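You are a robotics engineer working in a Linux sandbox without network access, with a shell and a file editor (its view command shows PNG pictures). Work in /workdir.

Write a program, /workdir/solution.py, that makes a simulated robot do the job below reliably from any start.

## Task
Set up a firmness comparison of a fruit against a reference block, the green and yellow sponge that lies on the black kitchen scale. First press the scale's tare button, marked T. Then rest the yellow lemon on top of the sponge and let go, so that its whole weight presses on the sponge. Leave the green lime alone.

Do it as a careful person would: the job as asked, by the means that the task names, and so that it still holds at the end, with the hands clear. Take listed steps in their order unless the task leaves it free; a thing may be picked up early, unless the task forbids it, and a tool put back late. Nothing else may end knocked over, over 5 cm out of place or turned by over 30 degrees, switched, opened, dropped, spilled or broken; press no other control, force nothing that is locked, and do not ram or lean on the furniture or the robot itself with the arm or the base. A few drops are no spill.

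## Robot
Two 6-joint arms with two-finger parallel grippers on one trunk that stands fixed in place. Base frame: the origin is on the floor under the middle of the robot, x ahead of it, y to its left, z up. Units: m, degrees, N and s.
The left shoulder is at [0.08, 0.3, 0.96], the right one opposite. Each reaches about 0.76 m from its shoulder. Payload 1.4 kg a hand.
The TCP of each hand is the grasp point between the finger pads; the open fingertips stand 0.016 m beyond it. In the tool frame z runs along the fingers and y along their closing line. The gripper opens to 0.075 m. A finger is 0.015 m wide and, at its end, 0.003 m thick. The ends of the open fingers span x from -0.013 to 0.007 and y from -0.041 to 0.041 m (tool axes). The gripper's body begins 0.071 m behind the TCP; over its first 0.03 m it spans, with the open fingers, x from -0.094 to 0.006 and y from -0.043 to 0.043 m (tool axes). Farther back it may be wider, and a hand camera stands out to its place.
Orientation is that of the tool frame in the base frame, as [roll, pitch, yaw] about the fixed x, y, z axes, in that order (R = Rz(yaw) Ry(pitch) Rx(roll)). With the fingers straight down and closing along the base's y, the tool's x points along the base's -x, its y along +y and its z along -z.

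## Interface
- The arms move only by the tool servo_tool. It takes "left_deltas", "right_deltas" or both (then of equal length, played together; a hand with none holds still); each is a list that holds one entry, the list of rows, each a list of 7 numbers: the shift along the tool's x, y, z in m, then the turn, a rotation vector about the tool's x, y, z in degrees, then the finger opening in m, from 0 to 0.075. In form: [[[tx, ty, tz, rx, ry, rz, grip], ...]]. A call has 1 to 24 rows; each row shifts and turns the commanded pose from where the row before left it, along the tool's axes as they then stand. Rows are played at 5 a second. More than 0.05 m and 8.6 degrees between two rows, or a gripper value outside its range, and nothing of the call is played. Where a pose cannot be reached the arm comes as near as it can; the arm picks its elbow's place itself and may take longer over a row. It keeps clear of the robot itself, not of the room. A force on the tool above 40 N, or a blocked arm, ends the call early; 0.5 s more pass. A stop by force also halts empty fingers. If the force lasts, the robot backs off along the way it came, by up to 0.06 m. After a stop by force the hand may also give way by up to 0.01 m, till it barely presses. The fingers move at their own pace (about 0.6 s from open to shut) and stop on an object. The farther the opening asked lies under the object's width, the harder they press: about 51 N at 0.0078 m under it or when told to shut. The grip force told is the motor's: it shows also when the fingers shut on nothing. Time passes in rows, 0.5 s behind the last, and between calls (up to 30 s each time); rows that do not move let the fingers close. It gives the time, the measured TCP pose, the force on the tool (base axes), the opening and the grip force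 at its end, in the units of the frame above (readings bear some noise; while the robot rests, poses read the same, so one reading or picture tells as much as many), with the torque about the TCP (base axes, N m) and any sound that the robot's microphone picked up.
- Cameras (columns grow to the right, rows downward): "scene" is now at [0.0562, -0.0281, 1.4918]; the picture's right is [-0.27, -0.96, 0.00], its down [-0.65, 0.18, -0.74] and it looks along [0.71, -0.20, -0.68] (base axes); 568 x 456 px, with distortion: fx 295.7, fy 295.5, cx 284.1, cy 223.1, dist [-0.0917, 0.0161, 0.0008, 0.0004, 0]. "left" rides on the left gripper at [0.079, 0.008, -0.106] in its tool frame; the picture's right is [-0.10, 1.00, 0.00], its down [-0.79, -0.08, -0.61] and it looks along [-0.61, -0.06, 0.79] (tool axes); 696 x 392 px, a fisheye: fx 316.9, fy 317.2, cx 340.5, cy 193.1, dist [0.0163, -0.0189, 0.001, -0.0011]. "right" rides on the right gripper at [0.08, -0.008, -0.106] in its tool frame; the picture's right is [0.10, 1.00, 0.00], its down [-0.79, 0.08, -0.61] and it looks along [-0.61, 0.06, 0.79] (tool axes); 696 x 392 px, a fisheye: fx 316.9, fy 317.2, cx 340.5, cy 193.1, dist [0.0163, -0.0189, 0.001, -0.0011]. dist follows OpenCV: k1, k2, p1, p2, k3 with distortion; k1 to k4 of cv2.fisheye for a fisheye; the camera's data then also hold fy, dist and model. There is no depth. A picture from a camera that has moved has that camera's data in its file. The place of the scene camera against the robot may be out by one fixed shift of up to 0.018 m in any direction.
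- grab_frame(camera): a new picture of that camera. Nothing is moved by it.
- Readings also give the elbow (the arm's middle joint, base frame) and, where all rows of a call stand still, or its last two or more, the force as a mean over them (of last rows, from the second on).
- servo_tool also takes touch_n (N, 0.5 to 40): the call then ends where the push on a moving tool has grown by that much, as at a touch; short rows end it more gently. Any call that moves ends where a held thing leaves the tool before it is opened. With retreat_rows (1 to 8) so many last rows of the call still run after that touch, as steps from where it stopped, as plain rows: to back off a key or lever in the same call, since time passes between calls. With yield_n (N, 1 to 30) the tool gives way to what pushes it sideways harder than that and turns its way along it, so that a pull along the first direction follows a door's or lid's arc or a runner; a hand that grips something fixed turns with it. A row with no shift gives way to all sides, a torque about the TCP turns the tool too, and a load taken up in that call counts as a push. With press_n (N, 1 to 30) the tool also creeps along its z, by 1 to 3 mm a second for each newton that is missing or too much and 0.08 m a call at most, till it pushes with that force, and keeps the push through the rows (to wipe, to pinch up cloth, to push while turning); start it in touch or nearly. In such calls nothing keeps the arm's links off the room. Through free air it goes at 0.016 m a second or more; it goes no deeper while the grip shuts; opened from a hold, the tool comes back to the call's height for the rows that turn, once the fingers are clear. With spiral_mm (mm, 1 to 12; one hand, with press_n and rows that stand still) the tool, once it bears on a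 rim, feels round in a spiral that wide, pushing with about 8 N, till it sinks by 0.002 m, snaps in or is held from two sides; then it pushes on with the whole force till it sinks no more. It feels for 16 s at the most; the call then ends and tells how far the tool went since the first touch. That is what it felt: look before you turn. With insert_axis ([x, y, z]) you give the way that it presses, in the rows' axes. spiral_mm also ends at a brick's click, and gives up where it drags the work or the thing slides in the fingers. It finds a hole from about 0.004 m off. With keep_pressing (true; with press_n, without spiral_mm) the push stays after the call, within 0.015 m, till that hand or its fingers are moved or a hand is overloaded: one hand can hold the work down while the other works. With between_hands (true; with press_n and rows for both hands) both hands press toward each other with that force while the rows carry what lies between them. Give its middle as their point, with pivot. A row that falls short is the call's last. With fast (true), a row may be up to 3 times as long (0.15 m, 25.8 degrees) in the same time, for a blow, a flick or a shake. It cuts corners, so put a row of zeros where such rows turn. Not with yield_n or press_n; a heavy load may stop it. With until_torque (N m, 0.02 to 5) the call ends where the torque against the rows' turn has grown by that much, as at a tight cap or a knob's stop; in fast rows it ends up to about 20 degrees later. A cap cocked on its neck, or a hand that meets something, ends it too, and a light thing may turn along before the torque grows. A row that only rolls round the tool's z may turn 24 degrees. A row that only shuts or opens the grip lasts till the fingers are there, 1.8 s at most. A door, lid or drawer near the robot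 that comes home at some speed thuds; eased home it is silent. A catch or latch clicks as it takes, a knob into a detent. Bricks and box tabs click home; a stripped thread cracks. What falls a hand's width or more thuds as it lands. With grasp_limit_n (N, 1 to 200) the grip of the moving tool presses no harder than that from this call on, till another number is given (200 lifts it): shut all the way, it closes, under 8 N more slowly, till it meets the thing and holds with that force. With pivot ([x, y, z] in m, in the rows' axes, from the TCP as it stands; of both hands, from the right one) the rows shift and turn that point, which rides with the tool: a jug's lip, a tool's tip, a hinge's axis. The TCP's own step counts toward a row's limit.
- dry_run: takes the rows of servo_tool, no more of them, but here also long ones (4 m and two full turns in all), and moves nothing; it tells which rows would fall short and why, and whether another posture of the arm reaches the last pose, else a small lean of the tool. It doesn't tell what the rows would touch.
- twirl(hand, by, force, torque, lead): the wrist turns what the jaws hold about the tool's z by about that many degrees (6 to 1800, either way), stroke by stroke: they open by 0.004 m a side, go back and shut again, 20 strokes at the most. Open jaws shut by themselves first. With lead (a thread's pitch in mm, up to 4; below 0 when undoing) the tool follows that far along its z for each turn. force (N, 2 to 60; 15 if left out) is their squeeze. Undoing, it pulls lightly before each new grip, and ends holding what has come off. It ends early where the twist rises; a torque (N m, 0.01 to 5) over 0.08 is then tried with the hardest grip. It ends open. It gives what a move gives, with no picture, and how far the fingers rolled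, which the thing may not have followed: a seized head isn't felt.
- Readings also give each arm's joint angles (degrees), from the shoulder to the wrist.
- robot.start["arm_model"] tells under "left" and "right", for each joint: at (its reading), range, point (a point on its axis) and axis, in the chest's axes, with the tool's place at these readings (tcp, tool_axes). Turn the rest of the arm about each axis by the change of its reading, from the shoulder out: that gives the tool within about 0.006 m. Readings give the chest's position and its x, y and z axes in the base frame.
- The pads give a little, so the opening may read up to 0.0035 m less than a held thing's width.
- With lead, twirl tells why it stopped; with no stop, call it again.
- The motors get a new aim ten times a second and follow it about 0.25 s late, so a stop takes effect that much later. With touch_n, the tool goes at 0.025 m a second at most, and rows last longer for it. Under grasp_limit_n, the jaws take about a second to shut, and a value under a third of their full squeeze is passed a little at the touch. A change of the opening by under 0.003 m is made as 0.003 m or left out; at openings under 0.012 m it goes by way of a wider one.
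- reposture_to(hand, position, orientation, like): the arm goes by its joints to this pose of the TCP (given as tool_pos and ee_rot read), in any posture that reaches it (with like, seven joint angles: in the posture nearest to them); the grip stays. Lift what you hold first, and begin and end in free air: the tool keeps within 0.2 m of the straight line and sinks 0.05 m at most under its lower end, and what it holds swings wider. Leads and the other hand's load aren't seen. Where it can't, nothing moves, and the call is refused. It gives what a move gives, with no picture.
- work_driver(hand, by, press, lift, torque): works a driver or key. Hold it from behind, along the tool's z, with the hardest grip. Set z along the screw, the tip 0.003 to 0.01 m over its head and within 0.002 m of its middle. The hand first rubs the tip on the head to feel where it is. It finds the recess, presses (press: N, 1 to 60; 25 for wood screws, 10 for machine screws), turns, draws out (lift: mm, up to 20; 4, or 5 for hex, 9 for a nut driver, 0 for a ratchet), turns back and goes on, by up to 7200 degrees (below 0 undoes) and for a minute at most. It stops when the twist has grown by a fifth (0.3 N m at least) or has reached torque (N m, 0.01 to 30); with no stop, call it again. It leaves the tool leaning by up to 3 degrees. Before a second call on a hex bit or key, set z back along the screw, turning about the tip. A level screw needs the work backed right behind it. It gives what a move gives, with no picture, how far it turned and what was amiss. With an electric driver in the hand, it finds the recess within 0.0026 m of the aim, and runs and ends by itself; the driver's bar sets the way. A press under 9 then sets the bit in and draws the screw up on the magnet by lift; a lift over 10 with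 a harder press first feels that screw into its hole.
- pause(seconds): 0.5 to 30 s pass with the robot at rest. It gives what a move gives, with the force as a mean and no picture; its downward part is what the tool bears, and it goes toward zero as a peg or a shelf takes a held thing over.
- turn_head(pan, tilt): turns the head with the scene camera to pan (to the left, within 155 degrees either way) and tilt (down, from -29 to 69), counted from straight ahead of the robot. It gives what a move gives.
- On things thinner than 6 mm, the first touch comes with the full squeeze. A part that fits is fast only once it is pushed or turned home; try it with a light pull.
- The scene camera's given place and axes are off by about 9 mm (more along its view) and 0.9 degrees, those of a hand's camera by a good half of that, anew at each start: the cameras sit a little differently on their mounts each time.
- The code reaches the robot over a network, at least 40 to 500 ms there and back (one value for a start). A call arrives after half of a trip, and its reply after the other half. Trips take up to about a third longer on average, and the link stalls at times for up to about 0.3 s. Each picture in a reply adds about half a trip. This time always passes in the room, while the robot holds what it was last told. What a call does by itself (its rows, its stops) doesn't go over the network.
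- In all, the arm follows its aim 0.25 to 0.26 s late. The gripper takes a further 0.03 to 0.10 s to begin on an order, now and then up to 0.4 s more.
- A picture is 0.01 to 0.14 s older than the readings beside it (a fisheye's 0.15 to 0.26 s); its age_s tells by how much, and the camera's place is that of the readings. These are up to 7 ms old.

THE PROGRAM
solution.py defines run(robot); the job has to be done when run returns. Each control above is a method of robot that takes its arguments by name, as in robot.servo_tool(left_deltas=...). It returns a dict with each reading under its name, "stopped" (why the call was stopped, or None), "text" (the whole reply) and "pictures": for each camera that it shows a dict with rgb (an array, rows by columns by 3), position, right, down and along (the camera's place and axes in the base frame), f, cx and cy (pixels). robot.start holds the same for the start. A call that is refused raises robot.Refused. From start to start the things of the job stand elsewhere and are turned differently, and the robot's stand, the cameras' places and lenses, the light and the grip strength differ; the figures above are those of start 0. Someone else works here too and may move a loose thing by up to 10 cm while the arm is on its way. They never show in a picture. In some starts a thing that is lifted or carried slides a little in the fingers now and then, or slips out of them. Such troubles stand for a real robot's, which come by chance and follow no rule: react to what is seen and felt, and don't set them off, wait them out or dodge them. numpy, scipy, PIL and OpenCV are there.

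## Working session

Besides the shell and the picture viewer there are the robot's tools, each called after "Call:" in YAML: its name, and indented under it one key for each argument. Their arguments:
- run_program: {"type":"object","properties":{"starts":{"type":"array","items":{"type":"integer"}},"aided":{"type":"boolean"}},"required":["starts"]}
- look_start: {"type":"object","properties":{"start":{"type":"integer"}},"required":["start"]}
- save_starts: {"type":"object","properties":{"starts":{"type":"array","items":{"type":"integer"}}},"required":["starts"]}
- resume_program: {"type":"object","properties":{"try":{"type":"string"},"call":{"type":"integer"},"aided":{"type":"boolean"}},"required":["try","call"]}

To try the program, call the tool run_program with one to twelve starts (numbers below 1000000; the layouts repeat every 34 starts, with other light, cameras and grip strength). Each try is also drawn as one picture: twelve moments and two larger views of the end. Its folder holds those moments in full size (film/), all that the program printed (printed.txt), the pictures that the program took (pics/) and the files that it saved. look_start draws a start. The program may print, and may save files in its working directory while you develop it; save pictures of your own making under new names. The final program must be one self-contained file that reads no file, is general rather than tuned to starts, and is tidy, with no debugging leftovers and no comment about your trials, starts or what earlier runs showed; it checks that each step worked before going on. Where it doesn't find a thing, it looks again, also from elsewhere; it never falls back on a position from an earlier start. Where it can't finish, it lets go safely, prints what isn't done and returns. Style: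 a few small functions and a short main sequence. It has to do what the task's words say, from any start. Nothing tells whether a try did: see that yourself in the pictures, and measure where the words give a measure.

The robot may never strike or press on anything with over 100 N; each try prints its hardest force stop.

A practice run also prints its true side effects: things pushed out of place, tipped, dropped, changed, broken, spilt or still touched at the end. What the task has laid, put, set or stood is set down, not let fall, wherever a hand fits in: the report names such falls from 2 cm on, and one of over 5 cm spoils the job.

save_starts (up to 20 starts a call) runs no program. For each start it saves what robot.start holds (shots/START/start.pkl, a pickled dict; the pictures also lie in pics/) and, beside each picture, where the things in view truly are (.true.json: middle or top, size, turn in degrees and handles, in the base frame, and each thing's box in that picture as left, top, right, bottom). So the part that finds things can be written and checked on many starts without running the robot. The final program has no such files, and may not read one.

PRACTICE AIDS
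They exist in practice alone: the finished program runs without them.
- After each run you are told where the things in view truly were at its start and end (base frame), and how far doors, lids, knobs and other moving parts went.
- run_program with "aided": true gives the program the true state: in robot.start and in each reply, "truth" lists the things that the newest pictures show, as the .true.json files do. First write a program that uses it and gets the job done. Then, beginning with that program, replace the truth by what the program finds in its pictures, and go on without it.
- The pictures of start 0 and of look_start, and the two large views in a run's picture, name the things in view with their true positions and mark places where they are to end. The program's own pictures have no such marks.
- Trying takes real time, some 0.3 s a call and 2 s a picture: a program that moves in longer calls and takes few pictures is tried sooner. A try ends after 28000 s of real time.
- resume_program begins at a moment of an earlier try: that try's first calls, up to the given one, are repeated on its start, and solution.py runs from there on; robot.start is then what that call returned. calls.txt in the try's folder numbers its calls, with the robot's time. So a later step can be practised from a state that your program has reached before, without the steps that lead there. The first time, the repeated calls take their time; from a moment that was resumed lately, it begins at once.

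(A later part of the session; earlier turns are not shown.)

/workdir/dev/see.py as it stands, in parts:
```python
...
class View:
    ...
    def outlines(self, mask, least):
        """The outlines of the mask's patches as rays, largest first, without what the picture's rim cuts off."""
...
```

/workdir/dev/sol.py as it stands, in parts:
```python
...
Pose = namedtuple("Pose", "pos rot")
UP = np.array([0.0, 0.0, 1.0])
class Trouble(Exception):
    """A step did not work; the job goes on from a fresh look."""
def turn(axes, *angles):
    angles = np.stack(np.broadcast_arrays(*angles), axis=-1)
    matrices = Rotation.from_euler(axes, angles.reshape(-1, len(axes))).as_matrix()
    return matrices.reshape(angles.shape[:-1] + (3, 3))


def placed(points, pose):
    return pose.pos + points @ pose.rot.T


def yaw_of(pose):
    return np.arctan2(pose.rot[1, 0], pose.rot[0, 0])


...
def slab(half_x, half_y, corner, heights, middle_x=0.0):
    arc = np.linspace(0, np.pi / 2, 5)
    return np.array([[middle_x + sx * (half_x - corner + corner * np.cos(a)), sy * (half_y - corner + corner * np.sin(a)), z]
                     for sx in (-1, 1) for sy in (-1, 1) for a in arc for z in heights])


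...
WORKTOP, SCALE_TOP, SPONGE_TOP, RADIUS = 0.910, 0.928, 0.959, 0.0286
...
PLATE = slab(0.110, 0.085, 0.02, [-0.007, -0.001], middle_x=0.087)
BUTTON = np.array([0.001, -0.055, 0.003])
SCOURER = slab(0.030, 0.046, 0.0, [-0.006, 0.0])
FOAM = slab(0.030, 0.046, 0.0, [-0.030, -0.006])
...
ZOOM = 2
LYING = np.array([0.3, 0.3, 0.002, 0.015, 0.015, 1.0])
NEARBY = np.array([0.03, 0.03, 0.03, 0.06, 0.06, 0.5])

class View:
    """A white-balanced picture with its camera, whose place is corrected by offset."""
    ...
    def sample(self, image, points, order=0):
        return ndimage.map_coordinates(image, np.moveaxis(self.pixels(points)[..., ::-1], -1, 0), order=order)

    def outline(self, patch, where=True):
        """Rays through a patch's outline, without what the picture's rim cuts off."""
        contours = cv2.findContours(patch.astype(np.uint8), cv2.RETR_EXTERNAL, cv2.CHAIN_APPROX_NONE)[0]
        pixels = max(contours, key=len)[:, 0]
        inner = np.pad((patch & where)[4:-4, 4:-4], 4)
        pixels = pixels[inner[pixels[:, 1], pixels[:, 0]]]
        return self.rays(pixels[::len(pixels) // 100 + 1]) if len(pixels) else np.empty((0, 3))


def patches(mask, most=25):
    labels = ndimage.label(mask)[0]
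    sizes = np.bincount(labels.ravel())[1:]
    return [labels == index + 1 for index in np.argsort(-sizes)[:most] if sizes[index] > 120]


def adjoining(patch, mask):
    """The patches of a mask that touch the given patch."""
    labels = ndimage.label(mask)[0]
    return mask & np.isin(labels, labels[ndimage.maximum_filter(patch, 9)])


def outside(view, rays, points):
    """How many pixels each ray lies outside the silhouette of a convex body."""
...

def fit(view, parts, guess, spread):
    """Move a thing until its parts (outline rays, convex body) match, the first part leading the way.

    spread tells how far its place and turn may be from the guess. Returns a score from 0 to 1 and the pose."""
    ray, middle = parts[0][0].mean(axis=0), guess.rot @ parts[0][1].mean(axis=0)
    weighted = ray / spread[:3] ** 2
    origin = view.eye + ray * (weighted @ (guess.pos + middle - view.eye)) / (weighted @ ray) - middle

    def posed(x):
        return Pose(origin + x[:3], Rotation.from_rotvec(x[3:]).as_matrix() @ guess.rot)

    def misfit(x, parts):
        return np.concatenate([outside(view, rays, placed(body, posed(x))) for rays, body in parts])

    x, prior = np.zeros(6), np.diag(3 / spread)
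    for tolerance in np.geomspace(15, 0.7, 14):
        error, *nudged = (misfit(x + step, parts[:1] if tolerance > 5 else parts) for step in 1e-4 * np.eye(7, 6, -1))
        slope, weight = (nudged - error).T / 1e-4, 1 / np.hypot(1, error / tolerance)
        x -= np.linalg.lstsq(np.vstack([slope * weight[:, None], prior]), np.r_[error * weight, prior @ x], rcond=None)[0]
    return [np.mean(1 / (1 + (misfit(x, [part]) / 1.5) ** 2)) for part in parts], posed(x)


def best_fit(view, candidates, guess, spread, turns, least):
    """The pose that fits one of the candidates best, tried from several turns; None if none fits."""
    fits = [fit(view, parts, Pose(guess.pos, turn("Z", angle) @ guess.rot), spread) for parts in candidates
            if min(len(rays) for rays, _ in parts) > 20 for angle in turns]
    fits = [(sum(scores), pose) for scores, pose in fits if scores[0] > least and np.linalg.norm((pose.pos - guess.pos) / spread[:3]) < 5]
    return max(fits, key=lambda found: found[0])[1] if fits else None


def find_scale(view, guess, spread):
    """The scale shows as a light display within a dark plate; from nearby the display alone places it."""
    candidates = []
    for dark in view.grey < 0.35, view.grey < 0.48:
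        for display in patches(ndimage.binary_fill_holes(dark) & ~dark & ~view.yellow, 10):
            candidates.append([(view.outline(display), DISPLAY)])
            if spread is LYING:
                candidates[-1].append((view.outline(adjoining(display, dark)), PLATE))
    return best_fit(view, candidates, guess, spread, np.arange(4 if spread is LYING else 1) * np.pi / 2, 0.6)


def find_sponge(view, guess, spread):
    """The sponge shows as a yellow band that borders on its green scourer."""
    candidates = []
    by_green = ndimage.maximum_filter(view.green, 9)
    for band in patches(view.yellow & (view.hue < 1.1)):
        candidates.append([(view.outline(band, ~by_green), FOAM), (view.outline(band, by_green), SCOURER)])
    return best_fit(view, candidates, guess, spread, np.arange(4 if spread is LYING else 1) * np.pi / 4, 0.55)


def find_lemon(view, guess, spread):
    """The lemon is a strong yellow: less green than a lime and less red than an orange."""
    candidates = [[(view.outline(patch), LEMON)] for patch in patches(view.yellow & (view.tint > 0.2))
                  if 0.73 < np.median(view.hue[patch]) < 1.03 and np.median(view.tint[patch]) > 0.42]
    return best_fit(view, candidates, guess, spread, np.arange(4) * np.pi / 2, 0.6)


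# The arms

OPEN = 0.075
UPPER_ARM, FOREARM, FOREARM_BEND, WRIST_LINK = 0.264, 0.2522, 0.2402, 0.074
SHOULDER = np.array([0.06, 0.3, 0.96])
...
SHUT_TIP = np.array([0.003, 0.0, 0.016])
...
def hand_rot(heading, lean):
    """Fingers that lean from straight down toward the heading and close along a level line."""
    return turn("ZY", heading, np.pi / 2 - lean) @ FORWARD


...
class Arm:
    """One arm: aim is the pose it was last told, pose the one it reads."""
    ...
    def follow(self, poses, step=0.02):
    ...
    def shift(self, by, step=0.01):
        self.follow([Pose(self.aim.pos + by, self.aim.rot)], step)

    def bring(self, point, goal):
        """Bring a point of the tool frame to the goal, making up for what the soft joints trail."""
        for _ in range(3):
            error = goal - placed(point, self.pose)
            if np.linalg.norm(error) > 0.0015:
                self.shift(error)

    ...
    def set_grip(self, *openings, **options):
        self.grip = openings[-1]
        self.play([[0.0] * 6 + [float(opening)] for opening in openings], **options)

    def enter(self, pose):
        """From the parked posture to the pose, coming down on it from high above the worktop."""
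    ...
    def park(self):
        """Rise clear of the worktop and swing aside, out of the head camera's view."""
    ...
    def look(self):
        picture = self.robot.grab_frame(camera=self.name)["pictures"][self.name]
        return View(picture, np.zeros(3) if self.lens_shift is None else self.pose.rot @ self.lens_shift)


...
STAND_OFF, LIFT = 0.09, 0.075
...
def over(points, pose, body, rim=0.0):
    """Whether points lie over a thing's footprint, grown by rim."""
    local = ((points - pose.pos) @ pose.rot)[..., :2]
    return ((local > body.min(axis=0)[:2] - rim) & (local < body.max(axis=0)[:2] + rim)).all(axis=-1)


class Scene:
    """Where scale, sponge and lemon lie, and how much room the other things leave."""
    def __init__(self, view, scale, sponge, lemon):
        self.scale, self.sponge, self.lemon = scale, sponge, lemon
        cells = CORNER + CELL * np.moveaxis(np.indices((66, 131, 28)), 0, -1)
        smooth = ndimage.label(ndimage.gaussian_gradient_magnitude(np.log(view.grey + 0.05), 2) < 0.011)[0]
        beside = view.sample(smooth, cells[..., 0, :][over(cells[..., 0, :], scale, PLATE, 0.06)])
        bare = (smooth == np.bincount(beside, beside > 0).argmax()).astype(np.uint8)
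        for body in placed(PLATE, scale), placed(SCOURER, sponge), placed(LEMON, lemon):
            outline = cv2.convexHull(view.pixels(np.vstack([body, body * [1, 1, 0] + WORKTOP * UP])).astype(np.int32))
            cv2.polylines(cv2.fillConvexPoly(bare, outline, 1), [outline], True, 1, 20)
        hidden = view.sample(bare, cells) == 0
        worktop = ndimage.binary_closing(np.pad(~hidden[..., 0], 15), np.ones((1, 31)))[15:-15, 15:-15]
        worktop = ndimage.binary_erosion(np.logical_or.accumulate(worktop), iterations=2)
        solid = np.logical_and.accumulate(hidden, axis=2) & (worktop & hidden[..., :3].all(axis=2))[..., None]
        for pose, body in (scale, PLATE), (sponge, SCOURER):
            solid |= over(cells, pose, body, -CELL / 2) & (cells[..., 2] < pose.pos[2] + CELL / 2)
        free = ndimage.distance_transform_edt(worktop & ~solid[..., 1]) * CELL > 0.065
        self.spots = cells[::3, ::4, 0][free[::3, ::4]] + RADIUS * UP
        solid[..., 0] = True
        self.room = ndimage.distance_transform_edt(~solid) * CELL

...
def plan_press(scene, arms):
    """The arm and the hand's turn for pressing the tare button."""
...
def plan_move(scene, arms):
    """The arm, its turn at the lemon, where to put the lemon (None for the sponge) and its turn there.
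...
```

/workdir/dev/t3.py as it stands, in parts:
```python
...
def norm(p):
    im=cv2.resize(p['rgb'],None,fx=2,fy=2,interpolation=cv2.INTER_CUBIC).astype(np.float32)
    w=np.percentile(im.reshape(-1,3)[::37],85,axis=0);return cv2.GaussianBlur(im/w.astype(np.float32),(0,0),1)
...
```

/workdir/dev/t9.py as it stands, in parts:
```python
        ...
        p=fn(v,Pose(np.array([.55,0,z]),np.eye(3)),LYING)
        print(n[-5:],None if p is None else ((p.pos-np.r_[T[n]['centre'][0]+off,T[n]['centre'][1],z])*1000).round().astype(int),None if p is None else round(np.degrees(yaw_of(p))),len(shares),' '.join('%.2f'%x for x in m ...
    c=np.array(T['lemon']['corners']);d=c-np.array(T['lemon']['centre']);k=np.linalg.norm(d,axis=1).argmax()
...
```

View /workdir/dev/z.png

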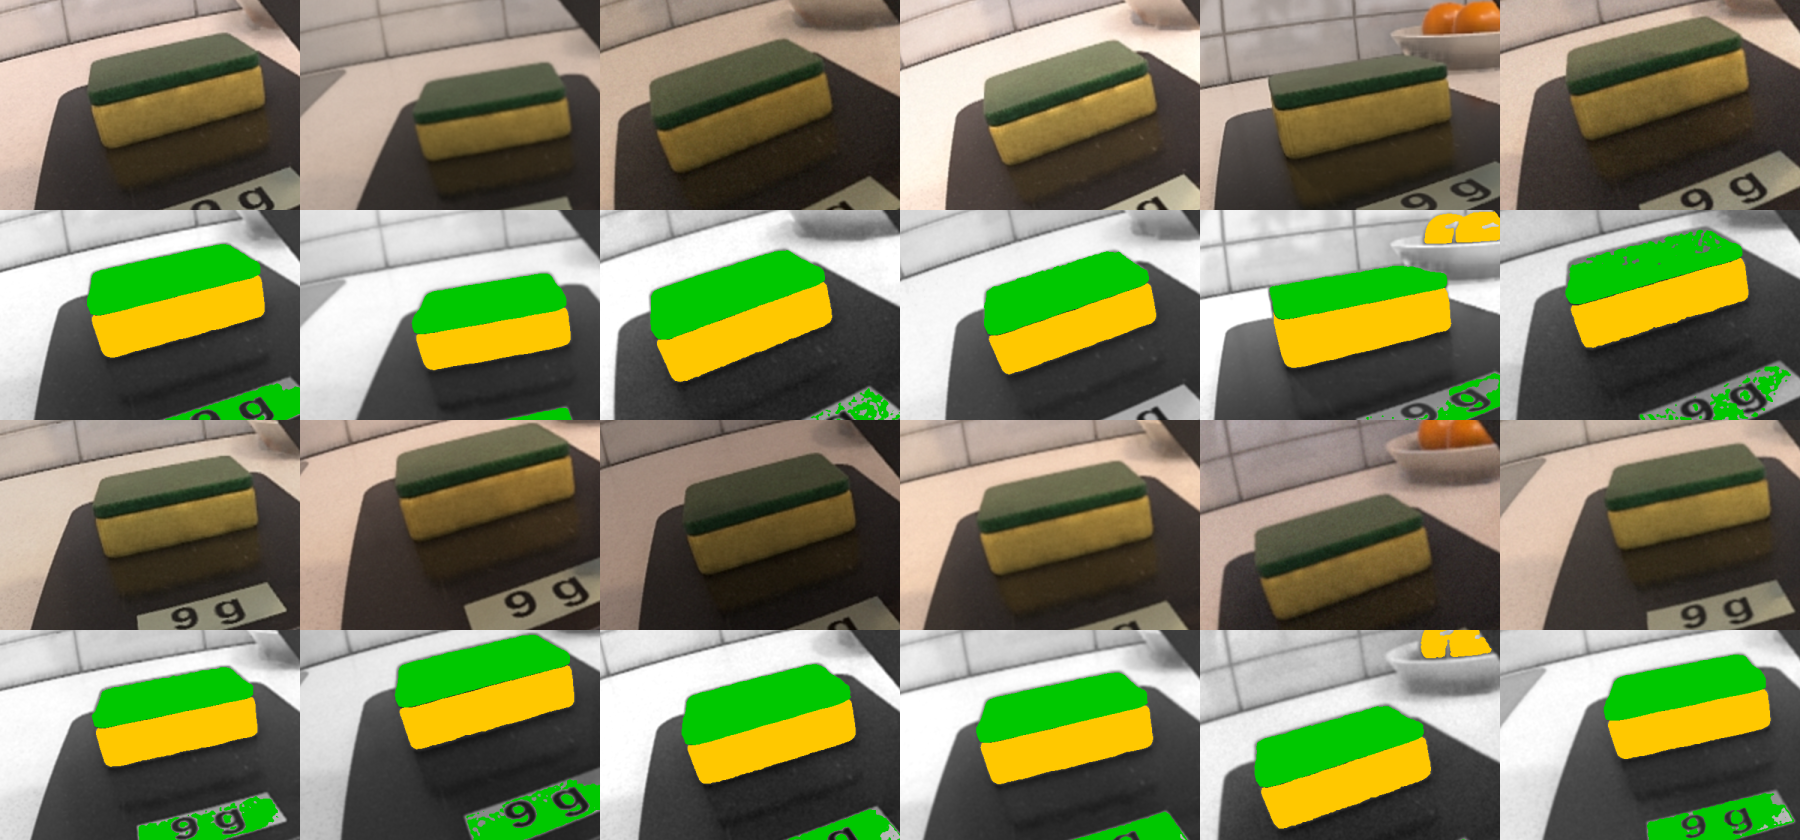

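```bash
cd /workdir && python - <<'EOF'
s=open('dev/sol.py').read()
s=s.replace("patches(ndimage.binary_fill_holes(dark) & ~dark & ~view.yellow, 10)","patches(~dark & ~view.yellow, 12)")
a=s.index("def find_sponge");b=s.index("def find_lemon")
s=s[:a]+'''def find_sponge(view, guess, spread):
    """The sponge shows as a yellow band that borders on its green scourer."""
    candidates = []
    for band in patches(adjoining(view.green, view.yellow & (view.hue < 1.1))):
        by_fruit = ndimage.maximum_filter(view.yellow & ~band, 11)
        for top in patches(adjoining(band, view.green), 1):
            candidates.append([(view.outline(band, ~ndimage.maximum_filter(top, 9)), FOAM),
                               (view.outline(top, ~by_fruit), SCOURER)])
    return best_fit(view, candidates, guess, spread, np.arange(4 if spread is LYING else 1) * np.pi / 4, 0.55)


'''+s[b:]
s=s.replace("        pixels = max(contours, key=len)[:, 0]\n","        pixels = max(contours, key=len, default=np.empty((0, 1, 2), int))[:, 0]\n")
s=s.replace('''        smooth = ndimage.label(ndimage.gaussian_gradient_magnitude(np.log(view.grey + 0.05), 2) < 0.011)[0]
''','''        edges = ndimage.gaussian_gradient_magnitude(np.log(view.grey + 0.05), 2) > 0.010
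        smooth = ndimage.label(~ndimage.maximum_filter(edges, 7))[0]
''')
s=s.replace("bare = (smooth == np.bincount(beside, beside > 0).argmax()).astype(np.uint8)","bare = ndimage.maximum_filter(smooth == np.bincount(beside, beside > 0).argmax(), 7).astype(np.uint8)")
s=s.replace("SCOURER = slab(0.030, 0.046, 0.0, [-0.006, 0.0])","SCOURER = slab(0.030, 0.046, 0.003, [-0.006, 0.0])")
open('dev/sol.py','w').write(s)
EOF
python dev/t9.py | cut -c1-100 | awk '{print $0}' | grep -c None;python dev/t11.py >/tmp/o.txt; sed 's/array//g; s/lemon.*//' /tmp/o.txt | grep -v "^[0-9]* 7 "; python dev/t14.py
```

```text
0
0 3 scale (([ 6, -8,  5]), ([ 0, -1, -2])) 14 0.99 | ponge (([ -2, -10,  13]), ([-1, -3, -2])) 1 0.94 0.83 | 
0 4 scale (([ 3, -6,  5]), ([-1, -1, -2])) 18 0.99 | ponge (([-1, -9, 11]), ([-1, -3, -3])) 1 0.95 0.93 | 
17 3 scale (([  3,   6, -20]), ([ 0,  0, -3])) 11 0.75 | ponge (([ -1,   0, -21]), ([ 1,  4, -4])) 1 0.93 0.85 | 
17 4 scale (([  7,   6, -15]), ([ 1,  3, -3])) 12 0.98 | ponge (([  7,   0, -23]), ([ 1,  4, -3])) 1 0.95 0.92 | 
22 3 scale (([-45, -45, -11]), ([ 0,  1, 87])) 23 0.85 | ponge (([-4,  4,  4]), ([0, 1, 0])) 1 0.90 0.86 | 
22 4 scale (([2, 2, 4]), ([0, 0, 0])) 24 0.99 | ponge (([1, 3, 3]), ([-1,  0, -1])) 1 0.94 0.91 | 
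24 3 scale (([ 0, -6, -7]), ([0, 0, 3])) 21 0.97 | ponge (([-6,  1, -3]), ([-2,  1,  2])) 1 0.94 0.93 | 
24 4 scale (([ 0, -3, -2]), ([-1,  2,  2])) 17 0.99 | ponge (([-1,  2, -4]), ([-2,  1,  1])) 1 0.94 0.91 | 
26 3 scale (([ 20, -31, 113]), ([ 1,  3, -4])) 14 0.85 | ponge (([ 1, -9, 13]), ([ 1, -3,  1])) 1 0.93 0.93 | 
26 4 scale (([  2, -10,   9]), ([ 0, -2,  0])) 18 0.99 | ponge (([  6, -10,   6]), ([ 0, 12,  1])) 1 0.93 0.44 | 
27 3 scale (([ 6, -7,  8]), ([ 0, -1,  1])) 21 0.98 | ponge (([ 0, -4, 15]), ([-1, -2,  0])) 1 0.93 0.89 | 
27 4 scale (([ 2, -5,  9]), ([-1, -1,  0])) 20 0.99 | ponge (([-3, -2, 16]), ([ 1, -1,  6])) 1 0.86 0.53 | 
3 3 scale (([14, -1,  2]), ([ 0,  0, -4])) 21 0.99 | ponge (([ 7, -6,  7]), ([ 1, -1, -4])) 1 0.95 0.90 | 
3 4 scale (([12, -1,  4]), ([ 0, -1, -4])) 16 0.99 | ponge (([11, -7,  5]), ([ 0,  0, -4])) 1 0.92 0.93 | 
31 3 scale (([  7, -17,  14]), ([ 0, -2,  0])) 22 0.98 | ponge (([  0, -15,  25]), ([-2, -5,  0])) 1 0.94 0.82 | 
31 4 scale (([  0, -14,  14]), ([-1, -3,  1])) 20 0.97 | ponge (([ -1, -14,  21]), ([-2, -4, -2])) 1 0.91 0.88 | 
33 3 scale (([ 4, -2, -5]), ([0, 0, 2])) 20 0.99 | ponge (([-4,  2,  3]), ([ 0, -1,  2])) 1 0.91 0.73 | 
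33 4 scale (([ 1, -2, -3]), ([ 0, -1,  2])) 19 0.99 | ponge (([-2,  1, -1]), ([ 0, -1,  1])) 1 0.94 0.87 | 
5 3 scale (([ -3, -39,  -9]), ([  1,   0, 177])) 13 0.85 | ponge (([-5,  3,  8]), ([ 0, -1, -1])) 1 0.91 0.90 | 
5 4 scale (([1, 4, 1]), ([ 0,  0, -1])) 17 0.99 | ponge (([-2,  3,  5]), ([ 0, -1, -1])) 1 0.94 0.93 | 
7 3 scale (([  4,   6, -20]), ([0, 0, 2])) 9 0.98 | ponge (([ -5,  11, -12]), ([1, 3, 0])) 1 0.92 0.83 | 
7 4 scale (([ 2,  7, -8]), ([1, 3, 0])) 12 0.98 | ponge (([  3,   8, -14]), ([ 1,  3, -1])) 1 0.94 0.88 | 
9 3 scale (([ 6, -1,  1]), ([ 0, -1,  0])) 17 0.99 | ponge (([ 1, -1,  3]), ([1, 0, 0])) 1 0.88 0.88 | 
9 4 scale (([ 6, -1,  1]), ([ 1, -1,  0])) 11 0.99 | ponge (([ 5, -2,  1]), ([1, 0, 0])) 1 0.95 0.91 | 
start0 press left (-20, 42) 1.1 | lemon [ 0.525 -0.078] -83 left (-60, 50) None (-10, 58) 2.6 60 2.2 0.1
start17 press left (0, 26) 0.0 | lemon [0.579 0.02 ] 130 left (-40, 46) None (0, 46) 1.3 46 1.9 0.1
start22 press left (-10, 34) 0.3 | lemon [ 0.464 -0.243] -143 right (30, 46) None (40, 58) 1.4 49 1.9 0.1
start24 press left (0, 38) 0.5 | lemon [ 0.486 -0.107] 178 left (-20, 50) None (-10, 54) 1.7 51 2.1 0.1
start26 press right (0, 38) 0.6 | lemon [ 0.412 -0.21 ] -99 right (60, 46) None (20, 62) 3.1 64 2.0 0.2
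start27 press right (20, 42) 1.3 | lemon [ 0.571 -0.257] -144 right (20, 34) [ 0.43  -0.13   0.939] (-30, 34) 6.4 48 2.0 0.1
start3 press left (-10, 42) 0.9 | lemon [ 0.567 -0.075] 66 right (30, 38) [ 0.49  -0.05   0.939] (-10, 38) 15.2 56 2.0 0.1
start31 press left (-10, 42) 0.9 | lemon [ 0.444 -0.073] -74 left (-70, 46) None (-10, 58) 1.9 33 2.0 0.1
start33 press left (0, 26) 0.0 | lemon [ 0.437 -0.066] 82 left (-80, 42) None (0, 42) 1.3 60 2.0 0.1
start5 press left (-20, 42) 1.1 | lemon [ 0.627 -0.041] -79 left (-40, 62) None (-10, 62) 15.7 58 2.3 0.2
start7 press right (20, 38) 0.7 | lemon [ 0.594 -0.129] 131 right (-20, 50) None (40, 62) 4.1 71 2.2 0.2
start9 press left (0, 26) 0.0 | lemon [ 0.565 -0.006] 37 right (40, 46) [ 0.49  -0.01   0.939] (0, 46) 3.8 26 2.3 0.1
```

View /workdir/dev/z.png

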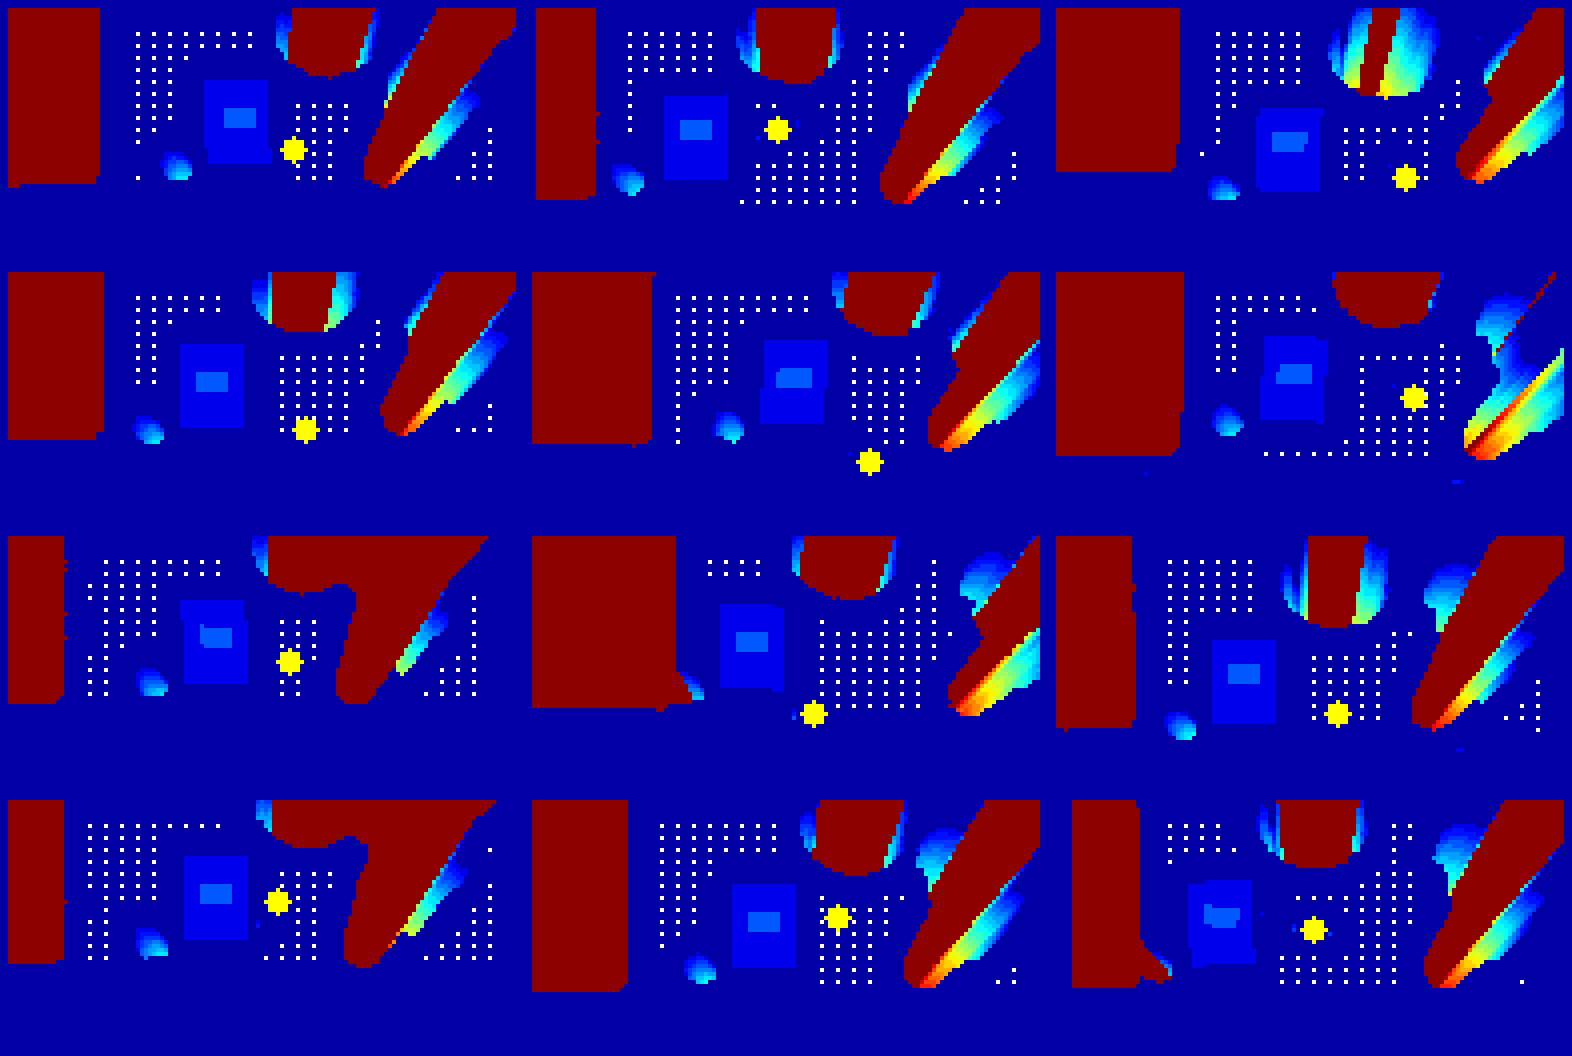

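```bash
cd /workdir && python - <<'EOF'
s=open('dev/sol.py').read()
a=s.index("def fit(view");b=s.index("def find_scale")
s=s[:a]+'''def fit(view, parts, guess, spread):
    """Move a thing until the silhouettes of its parts (outline rays, convex body) match the outlines.

    spread tells how far its place and turn may be from the guess. Returns a score from 0 to 1 and the pose."""
    ray, middle = parts[0][0].mean(axis=0), guess.rot @ parts[0][1].mean(axis=0)
    weighted = ray / spread[:3] ** 2
    origin = view.eye + ray * (weighted @ (guess.pos + middle - view.eye)) / (weighted @ ray) - middle

    def posed(x):
        return Pose(origin + x[:3], Rotation.from_rotvec(x[3:]).as_matrix() @ guess.rot)

    def misfit(x):
        return np.concatenate([outside(view, rays, placed(body, posed(x))) for rays, body in parts])

    x, prior = np.zeros(6), np.diag(3 / spread)
    for tolerance in np.geomspace(15, 0.7, 14):
        error, *nudged = (misfit(x + step) for step in 1e-4 * np.eye(7, 6, -1))
        slope, weight = (nudged - error).T / 1e-4, 1 / np.hypot(1, error / tolerance)
        x -= np.linalg.lstsq(np.vstack([slope * weight[:, None], prior]), np.r_[error * weight, prior @ x], rcond=None)[0]
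    plausible = np.abs(np.r_[posed(x).pos - guess.pos, x[3:]] / spread).max() < 3
    return plausible * np.mean(1 / (1 + (misfit(x) / 1.5) ** 2)), posed(x)


def best_fit(view, candidates, guess, spread, turns):
    """The pose that fits one of the candidates best, tried from several turns; None if none fits."""
    fits = [fit(view, parts, Pose(guess.pos, turn("Z", angle) @ guess.rot), spread)
            for parts in candidates if min(len(rays) for rays, _ in parts) > 20 for angle in turns]
    score, pose = max(fits, key=lambda found: found[0], default=(0, None))
    return pose if score > 0.58 else None


'''+s[b:]
s=s.replace("np.pi / 2, 0.6)","np.pi / 2)").replace("np.pi / 4, 0.55)","np.pi / 4)")
s=s.replace("return best_fit(view, candidates, guess, spread, np.arange(4) * np.pi / 2)","return best_fit(view, candidates, guess, spread, np.arange(8) * np.pi / 4)")
s=s.replace("LYING = np.array([0.3, 0.3, 0.002, 0.015, 0.015, 1.0])","LYING = np.array([0.12, 0.25, 0.003, 0.03, 0.03, 0.5])")
s=s.replace("NEARBY = np.array([0.03, 0.03, 0.03, 0.06, 0.06, 0.5])","NEARBY = np.array([0.02, 0.02, 0.02, 0.07, 0.07, 0.2])")
s=s.replace('''

# The arms
''','''

def shows_zero(view, scale):
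    """Whether the display's first figure is a 0, the only one with a hole over most of its height."""
    x, y = np.mgrid[0.0105:-0.0105:42j, 0.028:-0.028:112j]
    face = view.sample(view.grey, placed(np.stack([x, y, 0 * x + 0.0005], axis=-1), scale), order=1)
    ink = face < np.mean(np.percentile(face, [3, 70]))
    figures = sorted(patches(ink), key=lambda figure: np.nonzero(figure)[1].min())
    if len(figures) != 2:
        return False
    hole = ndimage.binary_fill_holes(figures[0]) & ~figures[0]
    return hole.any(axis=1).sum() > 0.52 * figures[0].any(axis=1).sum()


# The arms
''')
s+='''

# The steps

SQUEEZE = 14
MIDDLE = np.array([0.6, 0.0, 0.0])


def outlooks(robot, arms, offset):
    """Views of the worktop: from the head, turned to and fro, and then from each hand."""
    for pan, tilt in (0, 50), (20, 44), (-20, 44):
        robot.turn_head(pan=pan, tilt=tilt)
        yield View(robot.grab_frame(camera="scene")["pictures"]["scene"], offset)
    for arm in arms:
        arm.enter(Pose(np.array([0.44, 0.18 * arm.side, 1.22]), hand_rot(-0.6 * arm.side, 0.1)))
        view = arm.look()
        arm.park()
        yield view


def survey(robot, arms, offset):
    finders = (find_scale, SCALE_TOP), (find_sponge, SPONGE_TOP), (find_lemon, WORKTOP + RADIUS)
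    views, found = [], [None] * 3
    for view in outlooks(robot, arms, offset):
        views.append(view)
        found = [known or find(view, Pose(MIDDLE + level * UP, np.eye(3)), LYING) for known, (find, level) in zip(found, finders)]
        if all(found):
            scale, sponge, lemon = found
            for support, body in (sponge, SCOURER), (scale, PLATE):
                sight = lemon.pos - view.eye
                raised = view.eye + sight * (support.pos[2] + RADIUS - view.eye[2]) / sight[2]
                if over(raised, support, body, -0.006):
                    return Scene(views[0], scale, sponge, Pose(raised, lemon.rot))
            return Scene(views[0], scale, sponge, lemon)
    raise Trouble("the scale, the sponge or the lemon is nowhere to be seen")


def track(view, find, known):
    """Where a hand camera now shows a thing that should be about where it was."""
    seen = find(view, known, NEARBY)
    if seen is None:
        raise Trouble(f"the {find.__name__[5:]} is not where it was")
    return seen


def press_tare(scene, arms):
    """Press T with the shut fingertips, harder each time, until the display reads 0. Returns the scale's pose."""
    arm, rot = plan_press(scene, arms)
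    scale, away = scene.scale, -rot[:, 2] + 0.3 * rot[:, 0]
    arm.enter(Pose(placed(BUTTON, scale) + 0.095 * away - rot @ SHUT_TIP, rot))
    arm.set_grip(0.0, grasp_limit_n=SQUEEZE)
    for depth in 0.005, 0.012, 0.022:
        for height in 0.025, 0.008:
            scale = track(arm.look(), find_scale, scale)
            arm.bring(SHUT_TIP, placed(BUTTON, scale) + height * UP)
        scale = track(arm.look(), find_scale, scale)
        arm.shift(placed(BUTTON, scale) - depth * UP - placed(SHUT_TIP, arm.pose), step=0.003)
        arm.look()
        arm.shift((0.045 + depth) * UP + 0.02 * away)
        view = arm.look()
        scale = track(view, find_scale, scale)
        if shows_zero(view, scale):
            return scale
    raise Trouble("the display does not read 0")


def in_hand(arm, lemon):
    return Pose((lemon.pos - arm.pose.pos) @ arm.pose.rot, arm.pose.rot.T @ lemon.rot)


def in_room(arm, held):
    return Pose(placed(held.pos, arm.pose), arm.pose.rot @ held.rot)


def grasp(arm, lemon, rot):
    """Close in on the lemon by sight and take it. Returns its pose in the tool frame."""
    arm.enter(Pose(lemon.pos - STAND_OFF * rot[:, 2], rot))
    seen = track(arm.look(), find_lemon, lemon)
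    if np.linalg.norm((seen.pos - lemon.pos)[:2]) > 0.035 or abs(np.sin(yaw_of(seen) - yaw_of(lemon))) > 0.4:
        raise Trouble("the lemon has been moved")
    for back in 0.055, 0.025, 0.0:
        arm.bring(np.zeros(3), seen.pos - back * rot[:, 2])
        seen = track(arm.look(), find_lemon, seen)
    if np.linalg.norm(in_hand(arm, seen).pos) > 0.012:
        raise Trouble("the lemon is not between the fingers")
    arm.set_grip(0.0, grasp_limit_n=SQUEEZE)
    arm.set_grip(0.0, 0.0)
    if not holding(arm):
        raise Trouble("the fingers missed the lemon")
    return in_hand(arm, track(arm.look(), find_lemon, seen))


def holding(arm):
    return arm.grip == 0 and arm.width > 1.4 * RADIUS


def carry(arm, goal):
    """Lift the load, and bring it level to the goal pose."""
    start = Pose(arm.aim.pos * [1, 1, 0] + goal.pos[2] * UP, arm.aim.rot)
    (heading, lean), (last_heading, last_lean) = ((np.arctan2(-r[0, 1], r[1, 1]), np.arcsin(-r[2, 0])) for r in (start.rot, goal.rot))
    way = np.linspace([*start.pos, heading, lean], [*goal.pos, last_heading, last_lean], 8)
    arm.follow([Pose(point[:3], hand_rot(*point[3:])) for point in way], step=0.012)
    if not holding(arm):
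        raise Trouble("the lemon slipped out")


def lower_onto_sponge(arm, held, sponge):
    for height in 0.015, 0.005, -0.002:
        view = arm.look()
        held, sponge = in_hand(arm, track(view, find_lemon, in_room(arm, held))), track(view, find_sponge, sponge)
        arm.bring(held.pos, placed((RADIUS + height) * UP, sponge))
    arm.look()


def let_go(arm):
    arm.set_grip(*np.minimum(arm.width + np.array([0.003, 0.003, 0.006, 0.006, 0.01, 0.014, OPEN]), OPEN))
    arm.look()
    arm.shift(-STAND_OFF * arm.aim.rot[:, 2])
    arm.look()


def move_lemon(scene, arms):
    arm, take, spot, put = plan_move(scene, arms)
    held = grasp(arm, scene.lemon, take)
    source = arm.pose
    height = max(source.pos[2] + 0.04, scene.sponge.pos[2] + RADIUS + 0.035)
    if spot is None:
        carry(arm, Pose((scene.sponge.pos + 0.02 * put[:, 0]) * [1, 1, 0] + height * UP, put))
        lower_onto_sponge(arm, held, scene.sponge)
    else:
        carry(arm, Pose(spot * [1, 1, 0] + height * UP, put))
        arm.bring(np.zeros(3), spot * [1, 1, 0] + (source.pos[2] - scene.lemon.pos[2] + spot[2]) * UP)
    let_go(arm)


def run(robot):
    arms = [Arm(robot, "left", 1), Arm(robot, "right", -1)]
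    offset, tared = np.zeros(3), False
    for _ in range(4):
        try:
            for arm in arms:
                arm.park()
                if arm.grip < OPEN:
                    arm.set_grip(OPEN)
            scene = survey(robot, arms, offset)
            if not tared:
                offset = (press_tare(scene, arms).pos - scene.scale.pos) * [1, 1, 0]
                tared = True
            elif scene.lemon.pos[2] > scene.sponge.pos[2] + RADIUS / 2:
                print("Done: the scale is tared and the lemon rests on the sponge.")
                return
            else:
                move_lemon(scene, arms)
        except Trouble as trouble:
            print(f"Looking afresh: {trouble}.")
    print("Not done.")
'''
open('dev/sol.py','w').write(s)
EOF
cat > dev/log_wrap.py <<'EOF'


# ---- development only ----
_run = run
def run(robot):
    import pickle, traceback
    log = [('start', {}, robot.start)]
    out = open('trace.txt', 'w')
    def say(*a): print(len(log) - 1, *a, file=out)
    mm = lambda v: (np.asarray(v) * 1000).round(1)
    class Tap:
        start = robot.start
        Refused = robot.Refused
        def __getattr__(self, name):
            def call(**k):
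                r = getattr(robot, name)(**k)
                log.append((name, k, r))
                if r.get('stopped'): print('   [stopped]', len(log) - 1, r.get('t'), r['stopped']); say('STOPPED', r['stopped'])
                extra = [l for l in r['text'].split('\n') if not l.startswith(('t:', 'left', 'right', 'chest', 'head', 'taken', 'stopped'))]
                if extra: say('   [text]', r.get('t'), extra)
                return r
            return call
    np.set_printoptions(precision=4, suppress=True, linewidth=200)
    G = globals()
    def hl(R): return round(np.degrees(np.arctan2(-R[0, 1], R[1, 1]))), round(np.degrees(np.arcsin(-R[2, 0])))
    def show(x):
        if isinstance(x, Pose): return f"{mm(x.pos)} {Rotation.from_matrix(x.rot).as_euler('xyz', degrees=True).round(0)}"
        if isinstance(x, Arm): return x.name
        if isinstance(x, tuple): return ' '.join(map(show, x))
        if isinstance(x, np.ndarray): return str(hl(x) if x.shape == (3, 3) else mm(x))
        return str(x)
    scores = []
    def wrap(name):
        f = G[name]
        def g(*a, **k):
            scores.clear(); r = f(*a, **k); say(name, show(r), '%.2f' % max(scores) if scores else ''); return r
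        g.__name__ = name; G[name] = g
    _fit = G['fit']
    def fit2(*a):
        r = _fit(*a); scores.append(r[0]); return r
    G['fit'] = fit2
    for n in 'find_scale find_sponge find_lemon shows_zero plan_press plan_move lens_shift in_hand'.split():
        if n in G: wrap(n)
    _play = Arm.play
    def play(self, rows, **k):
        try: _play(self, rows, **k)
        finally:
            r = log[-1][2]
            say('  ', self.name, 't', r['t'], 'pos', mm(self.pose.pos), 'lag', mm(self.pose.pos - self.aim.pos), 'F', r[self.name + '_contact_force'], 'w', self.width, r[self.name + '_gripper_force'])
    Arm.play = play
    try:
        _run(Tap())
    except Exception:
        traceback.print_exc(file=out); raise
    finally:
        out.close(); pickle.dump(log, open('log.pkl', 'wb'))
EOF
python - <<'EOF'
for f in('/workdir/dev/t9.py','/workdir/dev/t11.py'):
    s=open(f).read().replace("' '.join('%.2f'%x for x in max(shares+[[0]],key=sum))","'%.2f'%max(shares+[0])")
    open(f,'w').write(s)
EOF
python dev/t9.py | awk '{print}' | sed 's/\[[^]]*\]//g' | paste - - | cut -c1-170;python dev/t11.py >/tmp/o.txt; sed 's/array//g; s/lemon.*//' /tmp/o.txt | grep  "^[0-9]* 4 "; cat dev/sol.py dev/log_wrap.py > solution.py
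```

```text
0 scale  0 96 0.83 | ponge  -1 4 0.89 | lemon  -85 8 0.98 | -84 2.5s	1 scale  0 96 0.90 | ponge  -2 4 0.74 | lemon  -84 8 0.88 | -80 2.4s
2 scale  0 80 0.96 | ponge None None 4 0.58 | lemon  -15 8 0.89 | 171 2.1s	3 scale  0 88 0.86 | ponge  0 4 0.90 | lemon  61 8 0.97 | 67 2.3s
4 scale  1 80 0.97 | ponge  -3 4 0.60 | lemon  -176 8 0.94 | -175 2.1s	5 scale  0 72 0.98 | ponge  -1 4 0.74 | lemon  -80 8 0.91 | -75 1.9s
6 scale  0 72 0.96 | ponge  -1 4 0.79 | lemon  84 8 0.98 | 86 2.0s	7 scale  1 76 0.95 | ponge  0 4 0.74 | lemon  131 8 0.99 | 133 2.0s
8 scale  0 76 0.97 | ponge  174 4 0.65 | lemon  12 8 0.95 | 13 2.0s	9 scale  1 76 0.91 | ponge  -1 4 0.60 | lemon  37 8 0.96 | 35 2.0s
10 scale  0 80 0.92 | ponge  -3 4 0.64 | lemon  -85 8 0.91 | -80 2.0s	11 scale  -1 80 0.84 | ponge  -2 4 0.81 | lemon  -123 8 0.98 | -120 2.0s
12 scale  1 60 0.92 | ponge None None 4 0.57 | lemon  -103 8 0.77 | -105 1.5s	13 scale  1 88 0.92 | ponge  177 4 0.68 | lemon  137 8 0.98 | 140 2.1s
14 scale  0 64 0.97 | ponge  -1 4 0.71 | lemon  148 8 0.93 | 156 1.6s	15 scale  0 56 0.91 | ponge  -1 4 0.68 | lemon  111 8 0.94 | 113 1.5s
16 scale  1 88 0.98 | ponge  0 4 0.68 | lemon  -170 8 0.93 | -171 2.0s	17 scale  0 72 0.93 | ponge  -1 4 0.59 | lemon  130 8 0.96 | 134 1.7s
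18 scale  0 76 0.94 | ponge  0 4 0.73 | lemon  -41 8 0.88 | -34 1.8s	19 scale  0 96 0.97 | ponge  0 4 0.71 | lemon  123 8 0.93 | 127 2.2s
20 scale  -1 92 0.92 | ponge  -1 4 0.71 | lemon  9 8 0.97 | 10 2.1s	22 scale  -1 80 0.96 | ponge None None 4 0.56 | lemon  -141 8 0.94 | -141 1.8s
23 scale  0 68 0.97 | ponge  175 4 0.64 | lemon  -116 8 0.83 | -115 1.6s	24 scale  1 76 0.96 | ponge  1 4 0.84 | lemon  178 8 0.97 | 178 1.8s
25 scale  0 76 0.95 | ponge  0 4 0.69 | lemon  -59 8 0.96 | -59 2.0s	26 scale  0 52 0.97 | ponge  -2 4 0.75 | lemon  -98 8 0.96 | -97 1.6s
27 scale  -1 96 0.96 | ponge  -1 4 0.73 | lemon  -141 8 0.92 | -144 2.4s	28 scale  0 88 0.94 | ponge  -1 4 0.81 | lemon  -160 8 0.98 | -157 2.4s
29 scale  -1 84 0.96 | ponge  -1 4 0.72 | lemon  -92 8 0.91 | -89 2.2s	30 scale  0 80 0.95 | ponge  0 4 0.59 | lemon  166 8 0.80 | 167 2.1s
31 scale  -1 80 0.93 | ponge  -1 4 0.80 | lemon  -74 8 0.95 | -71 2.0s	32 scale  0 72 0.94 | ponge  5 4 0.60 | lemon  129 8 0.94 | 134 1.9s
33 scale  1 92 0.94 | ponge  0 4 0.74 | lemon  81 8 0.93 | 81 2.4s	
0 4 scale (([ 3, -6,  4]), ([-1, -1, -2])) 18 0.99 | ponge (([-1, -9, 11]), ([-1, -3, -3])) 1 0.94 | 
17 4 scale (([  7,   6, -15]), ([ 1,  3, -3])) 12 0.98 | ponge (([  7,   0, -23]), ([ 2,  4, -2])) 1 0.93 | 
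22 4 scale (([2, 2, 4]), ([0, 0, 0])) 24 0.99 | ponge (([1, 3, 3]), ([-1,  0, -1])) 1 0.93 | 
24 4 scale (([ 0, -3, -3]), ([-2,  2,  2])) 17 0.99 | ponge (([-1,  2, -4]), ([-2,  1,  1])) 1 0.93 | 
26 4 scale (([  2, -10,   9]), ([ 0, -2,  0])) 18 0.99 | ponge (([ 1, -9, 14]), ([ 0, -3,  0])) 1 0.93 | 
27 4 scale (([ 2, -5,  9]), ([-1, -1,  0])) 20 0.99 | ponge (([-3, -2, 15]), ([ 1, -1,  6])) 1 0.69 | 
3 4 scale (([13, -1,  4]), ([ 1, -1, -3])) 16 0.99 | ponge (([11, -7,  5]), ([ 0,  0, -4])) 1 0.92 | 
31 4 scale (([  1, -14,  13]), ([-1, -4,  0])) 20 0.98 | ponge (([ -1, -15,  21]), ([-2, -4, -2])) 1 0.90 | 
33 4 scale (([ 1, -2, -3]), ([ 0, -1,  1])) 19 0.99 | ponge (([-2,  1, -1]), ([ 0, -1,  1])) 1 0.91 | 
5 4 scale (([0, 5, 3]), ([ 0, -1, -1])) 17 0.99 | ponge (([-2,  3,  5]), ([ 0, -1, -1])) 1 0.93 | 
7 4 scale (([ 2,  7, -8]), ([1, 3, 0])) 12 0.98 | ponge (([  3,   8, -14]), ([ 1,  3, -1])) 1 0.91 | 
9 4 scale (([ 6, -1,  1]), ([ 1, -1,  0])) 11 0.99 | ponge (([ 5, -2,  1]), ([1, 0, 0])) 1 0.93 | 
```

Call:
run_program:
  starts: [33,17]
  aided: true

```text
start 33: the program ran to its end; ended at 159 s after 78 calls; force stops 0; side effects: none; picture: runs/005_start33/film.png
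truly, at the start (base frame, m): kitchen scale tare button middle [0.441, 0.11, 0.929], slid to -0.0 (shut 0.0, open 0.002); lemon middle [0.443, -0.062, 0.938]; sponge middle [0.545, 0.165, 0.944]; lime middle [0.417, 0.325, 0.933]; measuring jug middle [0.46, -0.315, 0.982], turned -90.0 degrees; kitchen scale middle [0.527, 0.165, 0.919], turned -90.0 degrees; kettle switch middle [0.599, -0.503, 0.948], turned to 0.0 degrees (shut 0.0, open 14.0); top sink run drawer middle [0.574, 0.105, 0.787], slid to 0.0 (shut 0.0, open 0.475); kettle middle [0.682, -0.448, 1.024], turned -70.0 degrees; kettle lid middle [0.673, -0.421, 1.125], turned to -0.0 degrees (shut 0.0, open 82.0); kettle base middle [0.671, -0.418, 0.921], turned -70.0 degrees
truly, at the end (base frame, m): lemon middle [0.443, -0.062, 0.938]; kitchen scale middle [0.527, 0.165, 0.919], turned -90.0 degrees; measuring jug middle [0.46, -0.315, 0.982], turned -90.0 degrees; top sink run drawer middle [0.574, 0.105, 0.787], slid to 0.0 (shut 0.0, open 0.475); orange middle [0.721, -0.047, 0.953]; white fruit bowl middle [0.767, -0.065, 0.934], turned -90.0 degrees; orange middle [0.766, -0.111, 0.953]; orange middle [0.814, -0.049, 0.953]; second sink run drawer middle [0.574, 0.105, 0.641], slid to 0.0 (shut 0.0, open 0.475); kettle switch middle [0.599, -0.503, 0.948], turned to 0.0 degrees (shut 0.0, open 14.0); kettle base middle [0.671, -0.418, 0.921], turned -70.0 degrees; kettle lid middle [0.673, -0.421, 1.125], turned to -0.0 degrees (shut 0.0, open 82.0)
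truly, parts that move: kitchen scale tare button slides from 0 (shut) to 2 (open) mm: -0 at the start, -0 to 2 on the way, -0 at the end; kettle switch turns from 0 (shut) to 14 (open) degrees: 0 at the start, 0 to 0 on the way, 0 at the end; top sink run drawer slides from 0 (shut) to 475 (open) mm: 0 at the start, 0 to 0 on the way, 0 at the end; kettle lid turns from 0 (shut) to 82 (open) degrees: -0 at the start, -0 to -0 on the way, -0 at the end; second sink run drawer slides from 0 (shut) to 475 (open) mm: 0 at the start, 0 to 0 on the way, 0 at the end
Looking afresh: the lemon is not where it was.
Looking afresh: the lemon is not where it was.
Looking afresh: the lemon is not where it was.
Not done.

start 17: the program ran to its end; ended at 117 s after 54 calls; force stops 0; side effects: none; picture: runs/005_start17/film.png
truly, at the start (base frame, m): kitchen scale tare button middle [0.481, 0.151, 0.929], slid to -0.0 (shut 0.0, open 0.002); lemon middle [0.583, 0.004, 0.938]; sponge middle [0.585, 0.206, 0.944]; lime middle [0.457, 0.366, 0.933]; measuring jug middle [0.46, -0.315, 0.982], turned -90.0 degrees; kitchen scale middle [0.567, 0.206, 0.919], turned -90.0 degrees; kettle switch middle [0.599, -0.503, 0.948], turned to 0.0 degrees (shut 0.0, open 14.0); top sink run drawer middle [0.574, 0.105, 0.787], slid to 0.0 (shut 0.0, open 0.475); kettle middle [0.682, -0.448, 1.024], turned -70.0 degrees; kettle lid middle [0.673, -0.421, 1.125], turned to -0.0 degrees (shut 0.0, open 82.0)
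truly, at the end (base frame, m): kitchen scale tare button middle [0.481, 0.151, 0.929], slid to -0.0 (shut 0.0, open 0.002); lemon middle [0.583, 0.004, 0.938]; sponge middle [0.585, 0.206, 0.944]; kitchen scale middle [0.567, 0.206, 0.919], turned -90.0 degrees; top sink run drawer middle [0.574, 0.105, 0.787], slid to 0.0 (shut 0.0, open 0.475); orange middle [0.761, -0.006, 0.953]; white fruit bowl middle [0.807, -0.024, 0.934], turned -90.0 degrees; orange middle [0.806, -0.07, 0.953]; orange middle [0.855, -0.008, 0.953]; second sink run drawer middle [0.574, 0.105, 0.641], slid to 0.0 (shut 0.0, open 0.475); measuring jug middle [0.46, -0.315, 0.982], turned -90.0 degrees; kettle switch middle [0.599, -0.503, 0.948], turned to 0.0 degrees (shut 0.0, open 14.0); kettle lid middle [0.673, -0.421, 1.125], turned to -0.0 degrees (shut 0.0, open 82.0)
truly, parts that move: kitchen scale tare button slides from 0 (shut) to 2 (open) mm: -0 at the start, -0 to 1.9 on the way, -0 at the end; kettle switch turns from 0 (shut) to 14 (open) degrees: 0 at the start, 0 to 0 on the way, 0 at the end; top sink run drawer slides from 0 (shut) to 475 (open) mm: 0 at the start, 0 to 0 on the way, 0 at the end; kettle lid turns from 0 (shut) to 82 (open) degrees: -0 at the start, -0 to -0 on the way, -0 at the end; second sink run drawer slides from 0 (shut) to 475 (open) mm: 0 at the start, 0 to 0 on the way, 0 at the end
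Looking afresh: the lemon is not where it was.
Looking afresh: the lemon is not where it was.
Looking afresh: the lemon is not where it was.
Not done.
```

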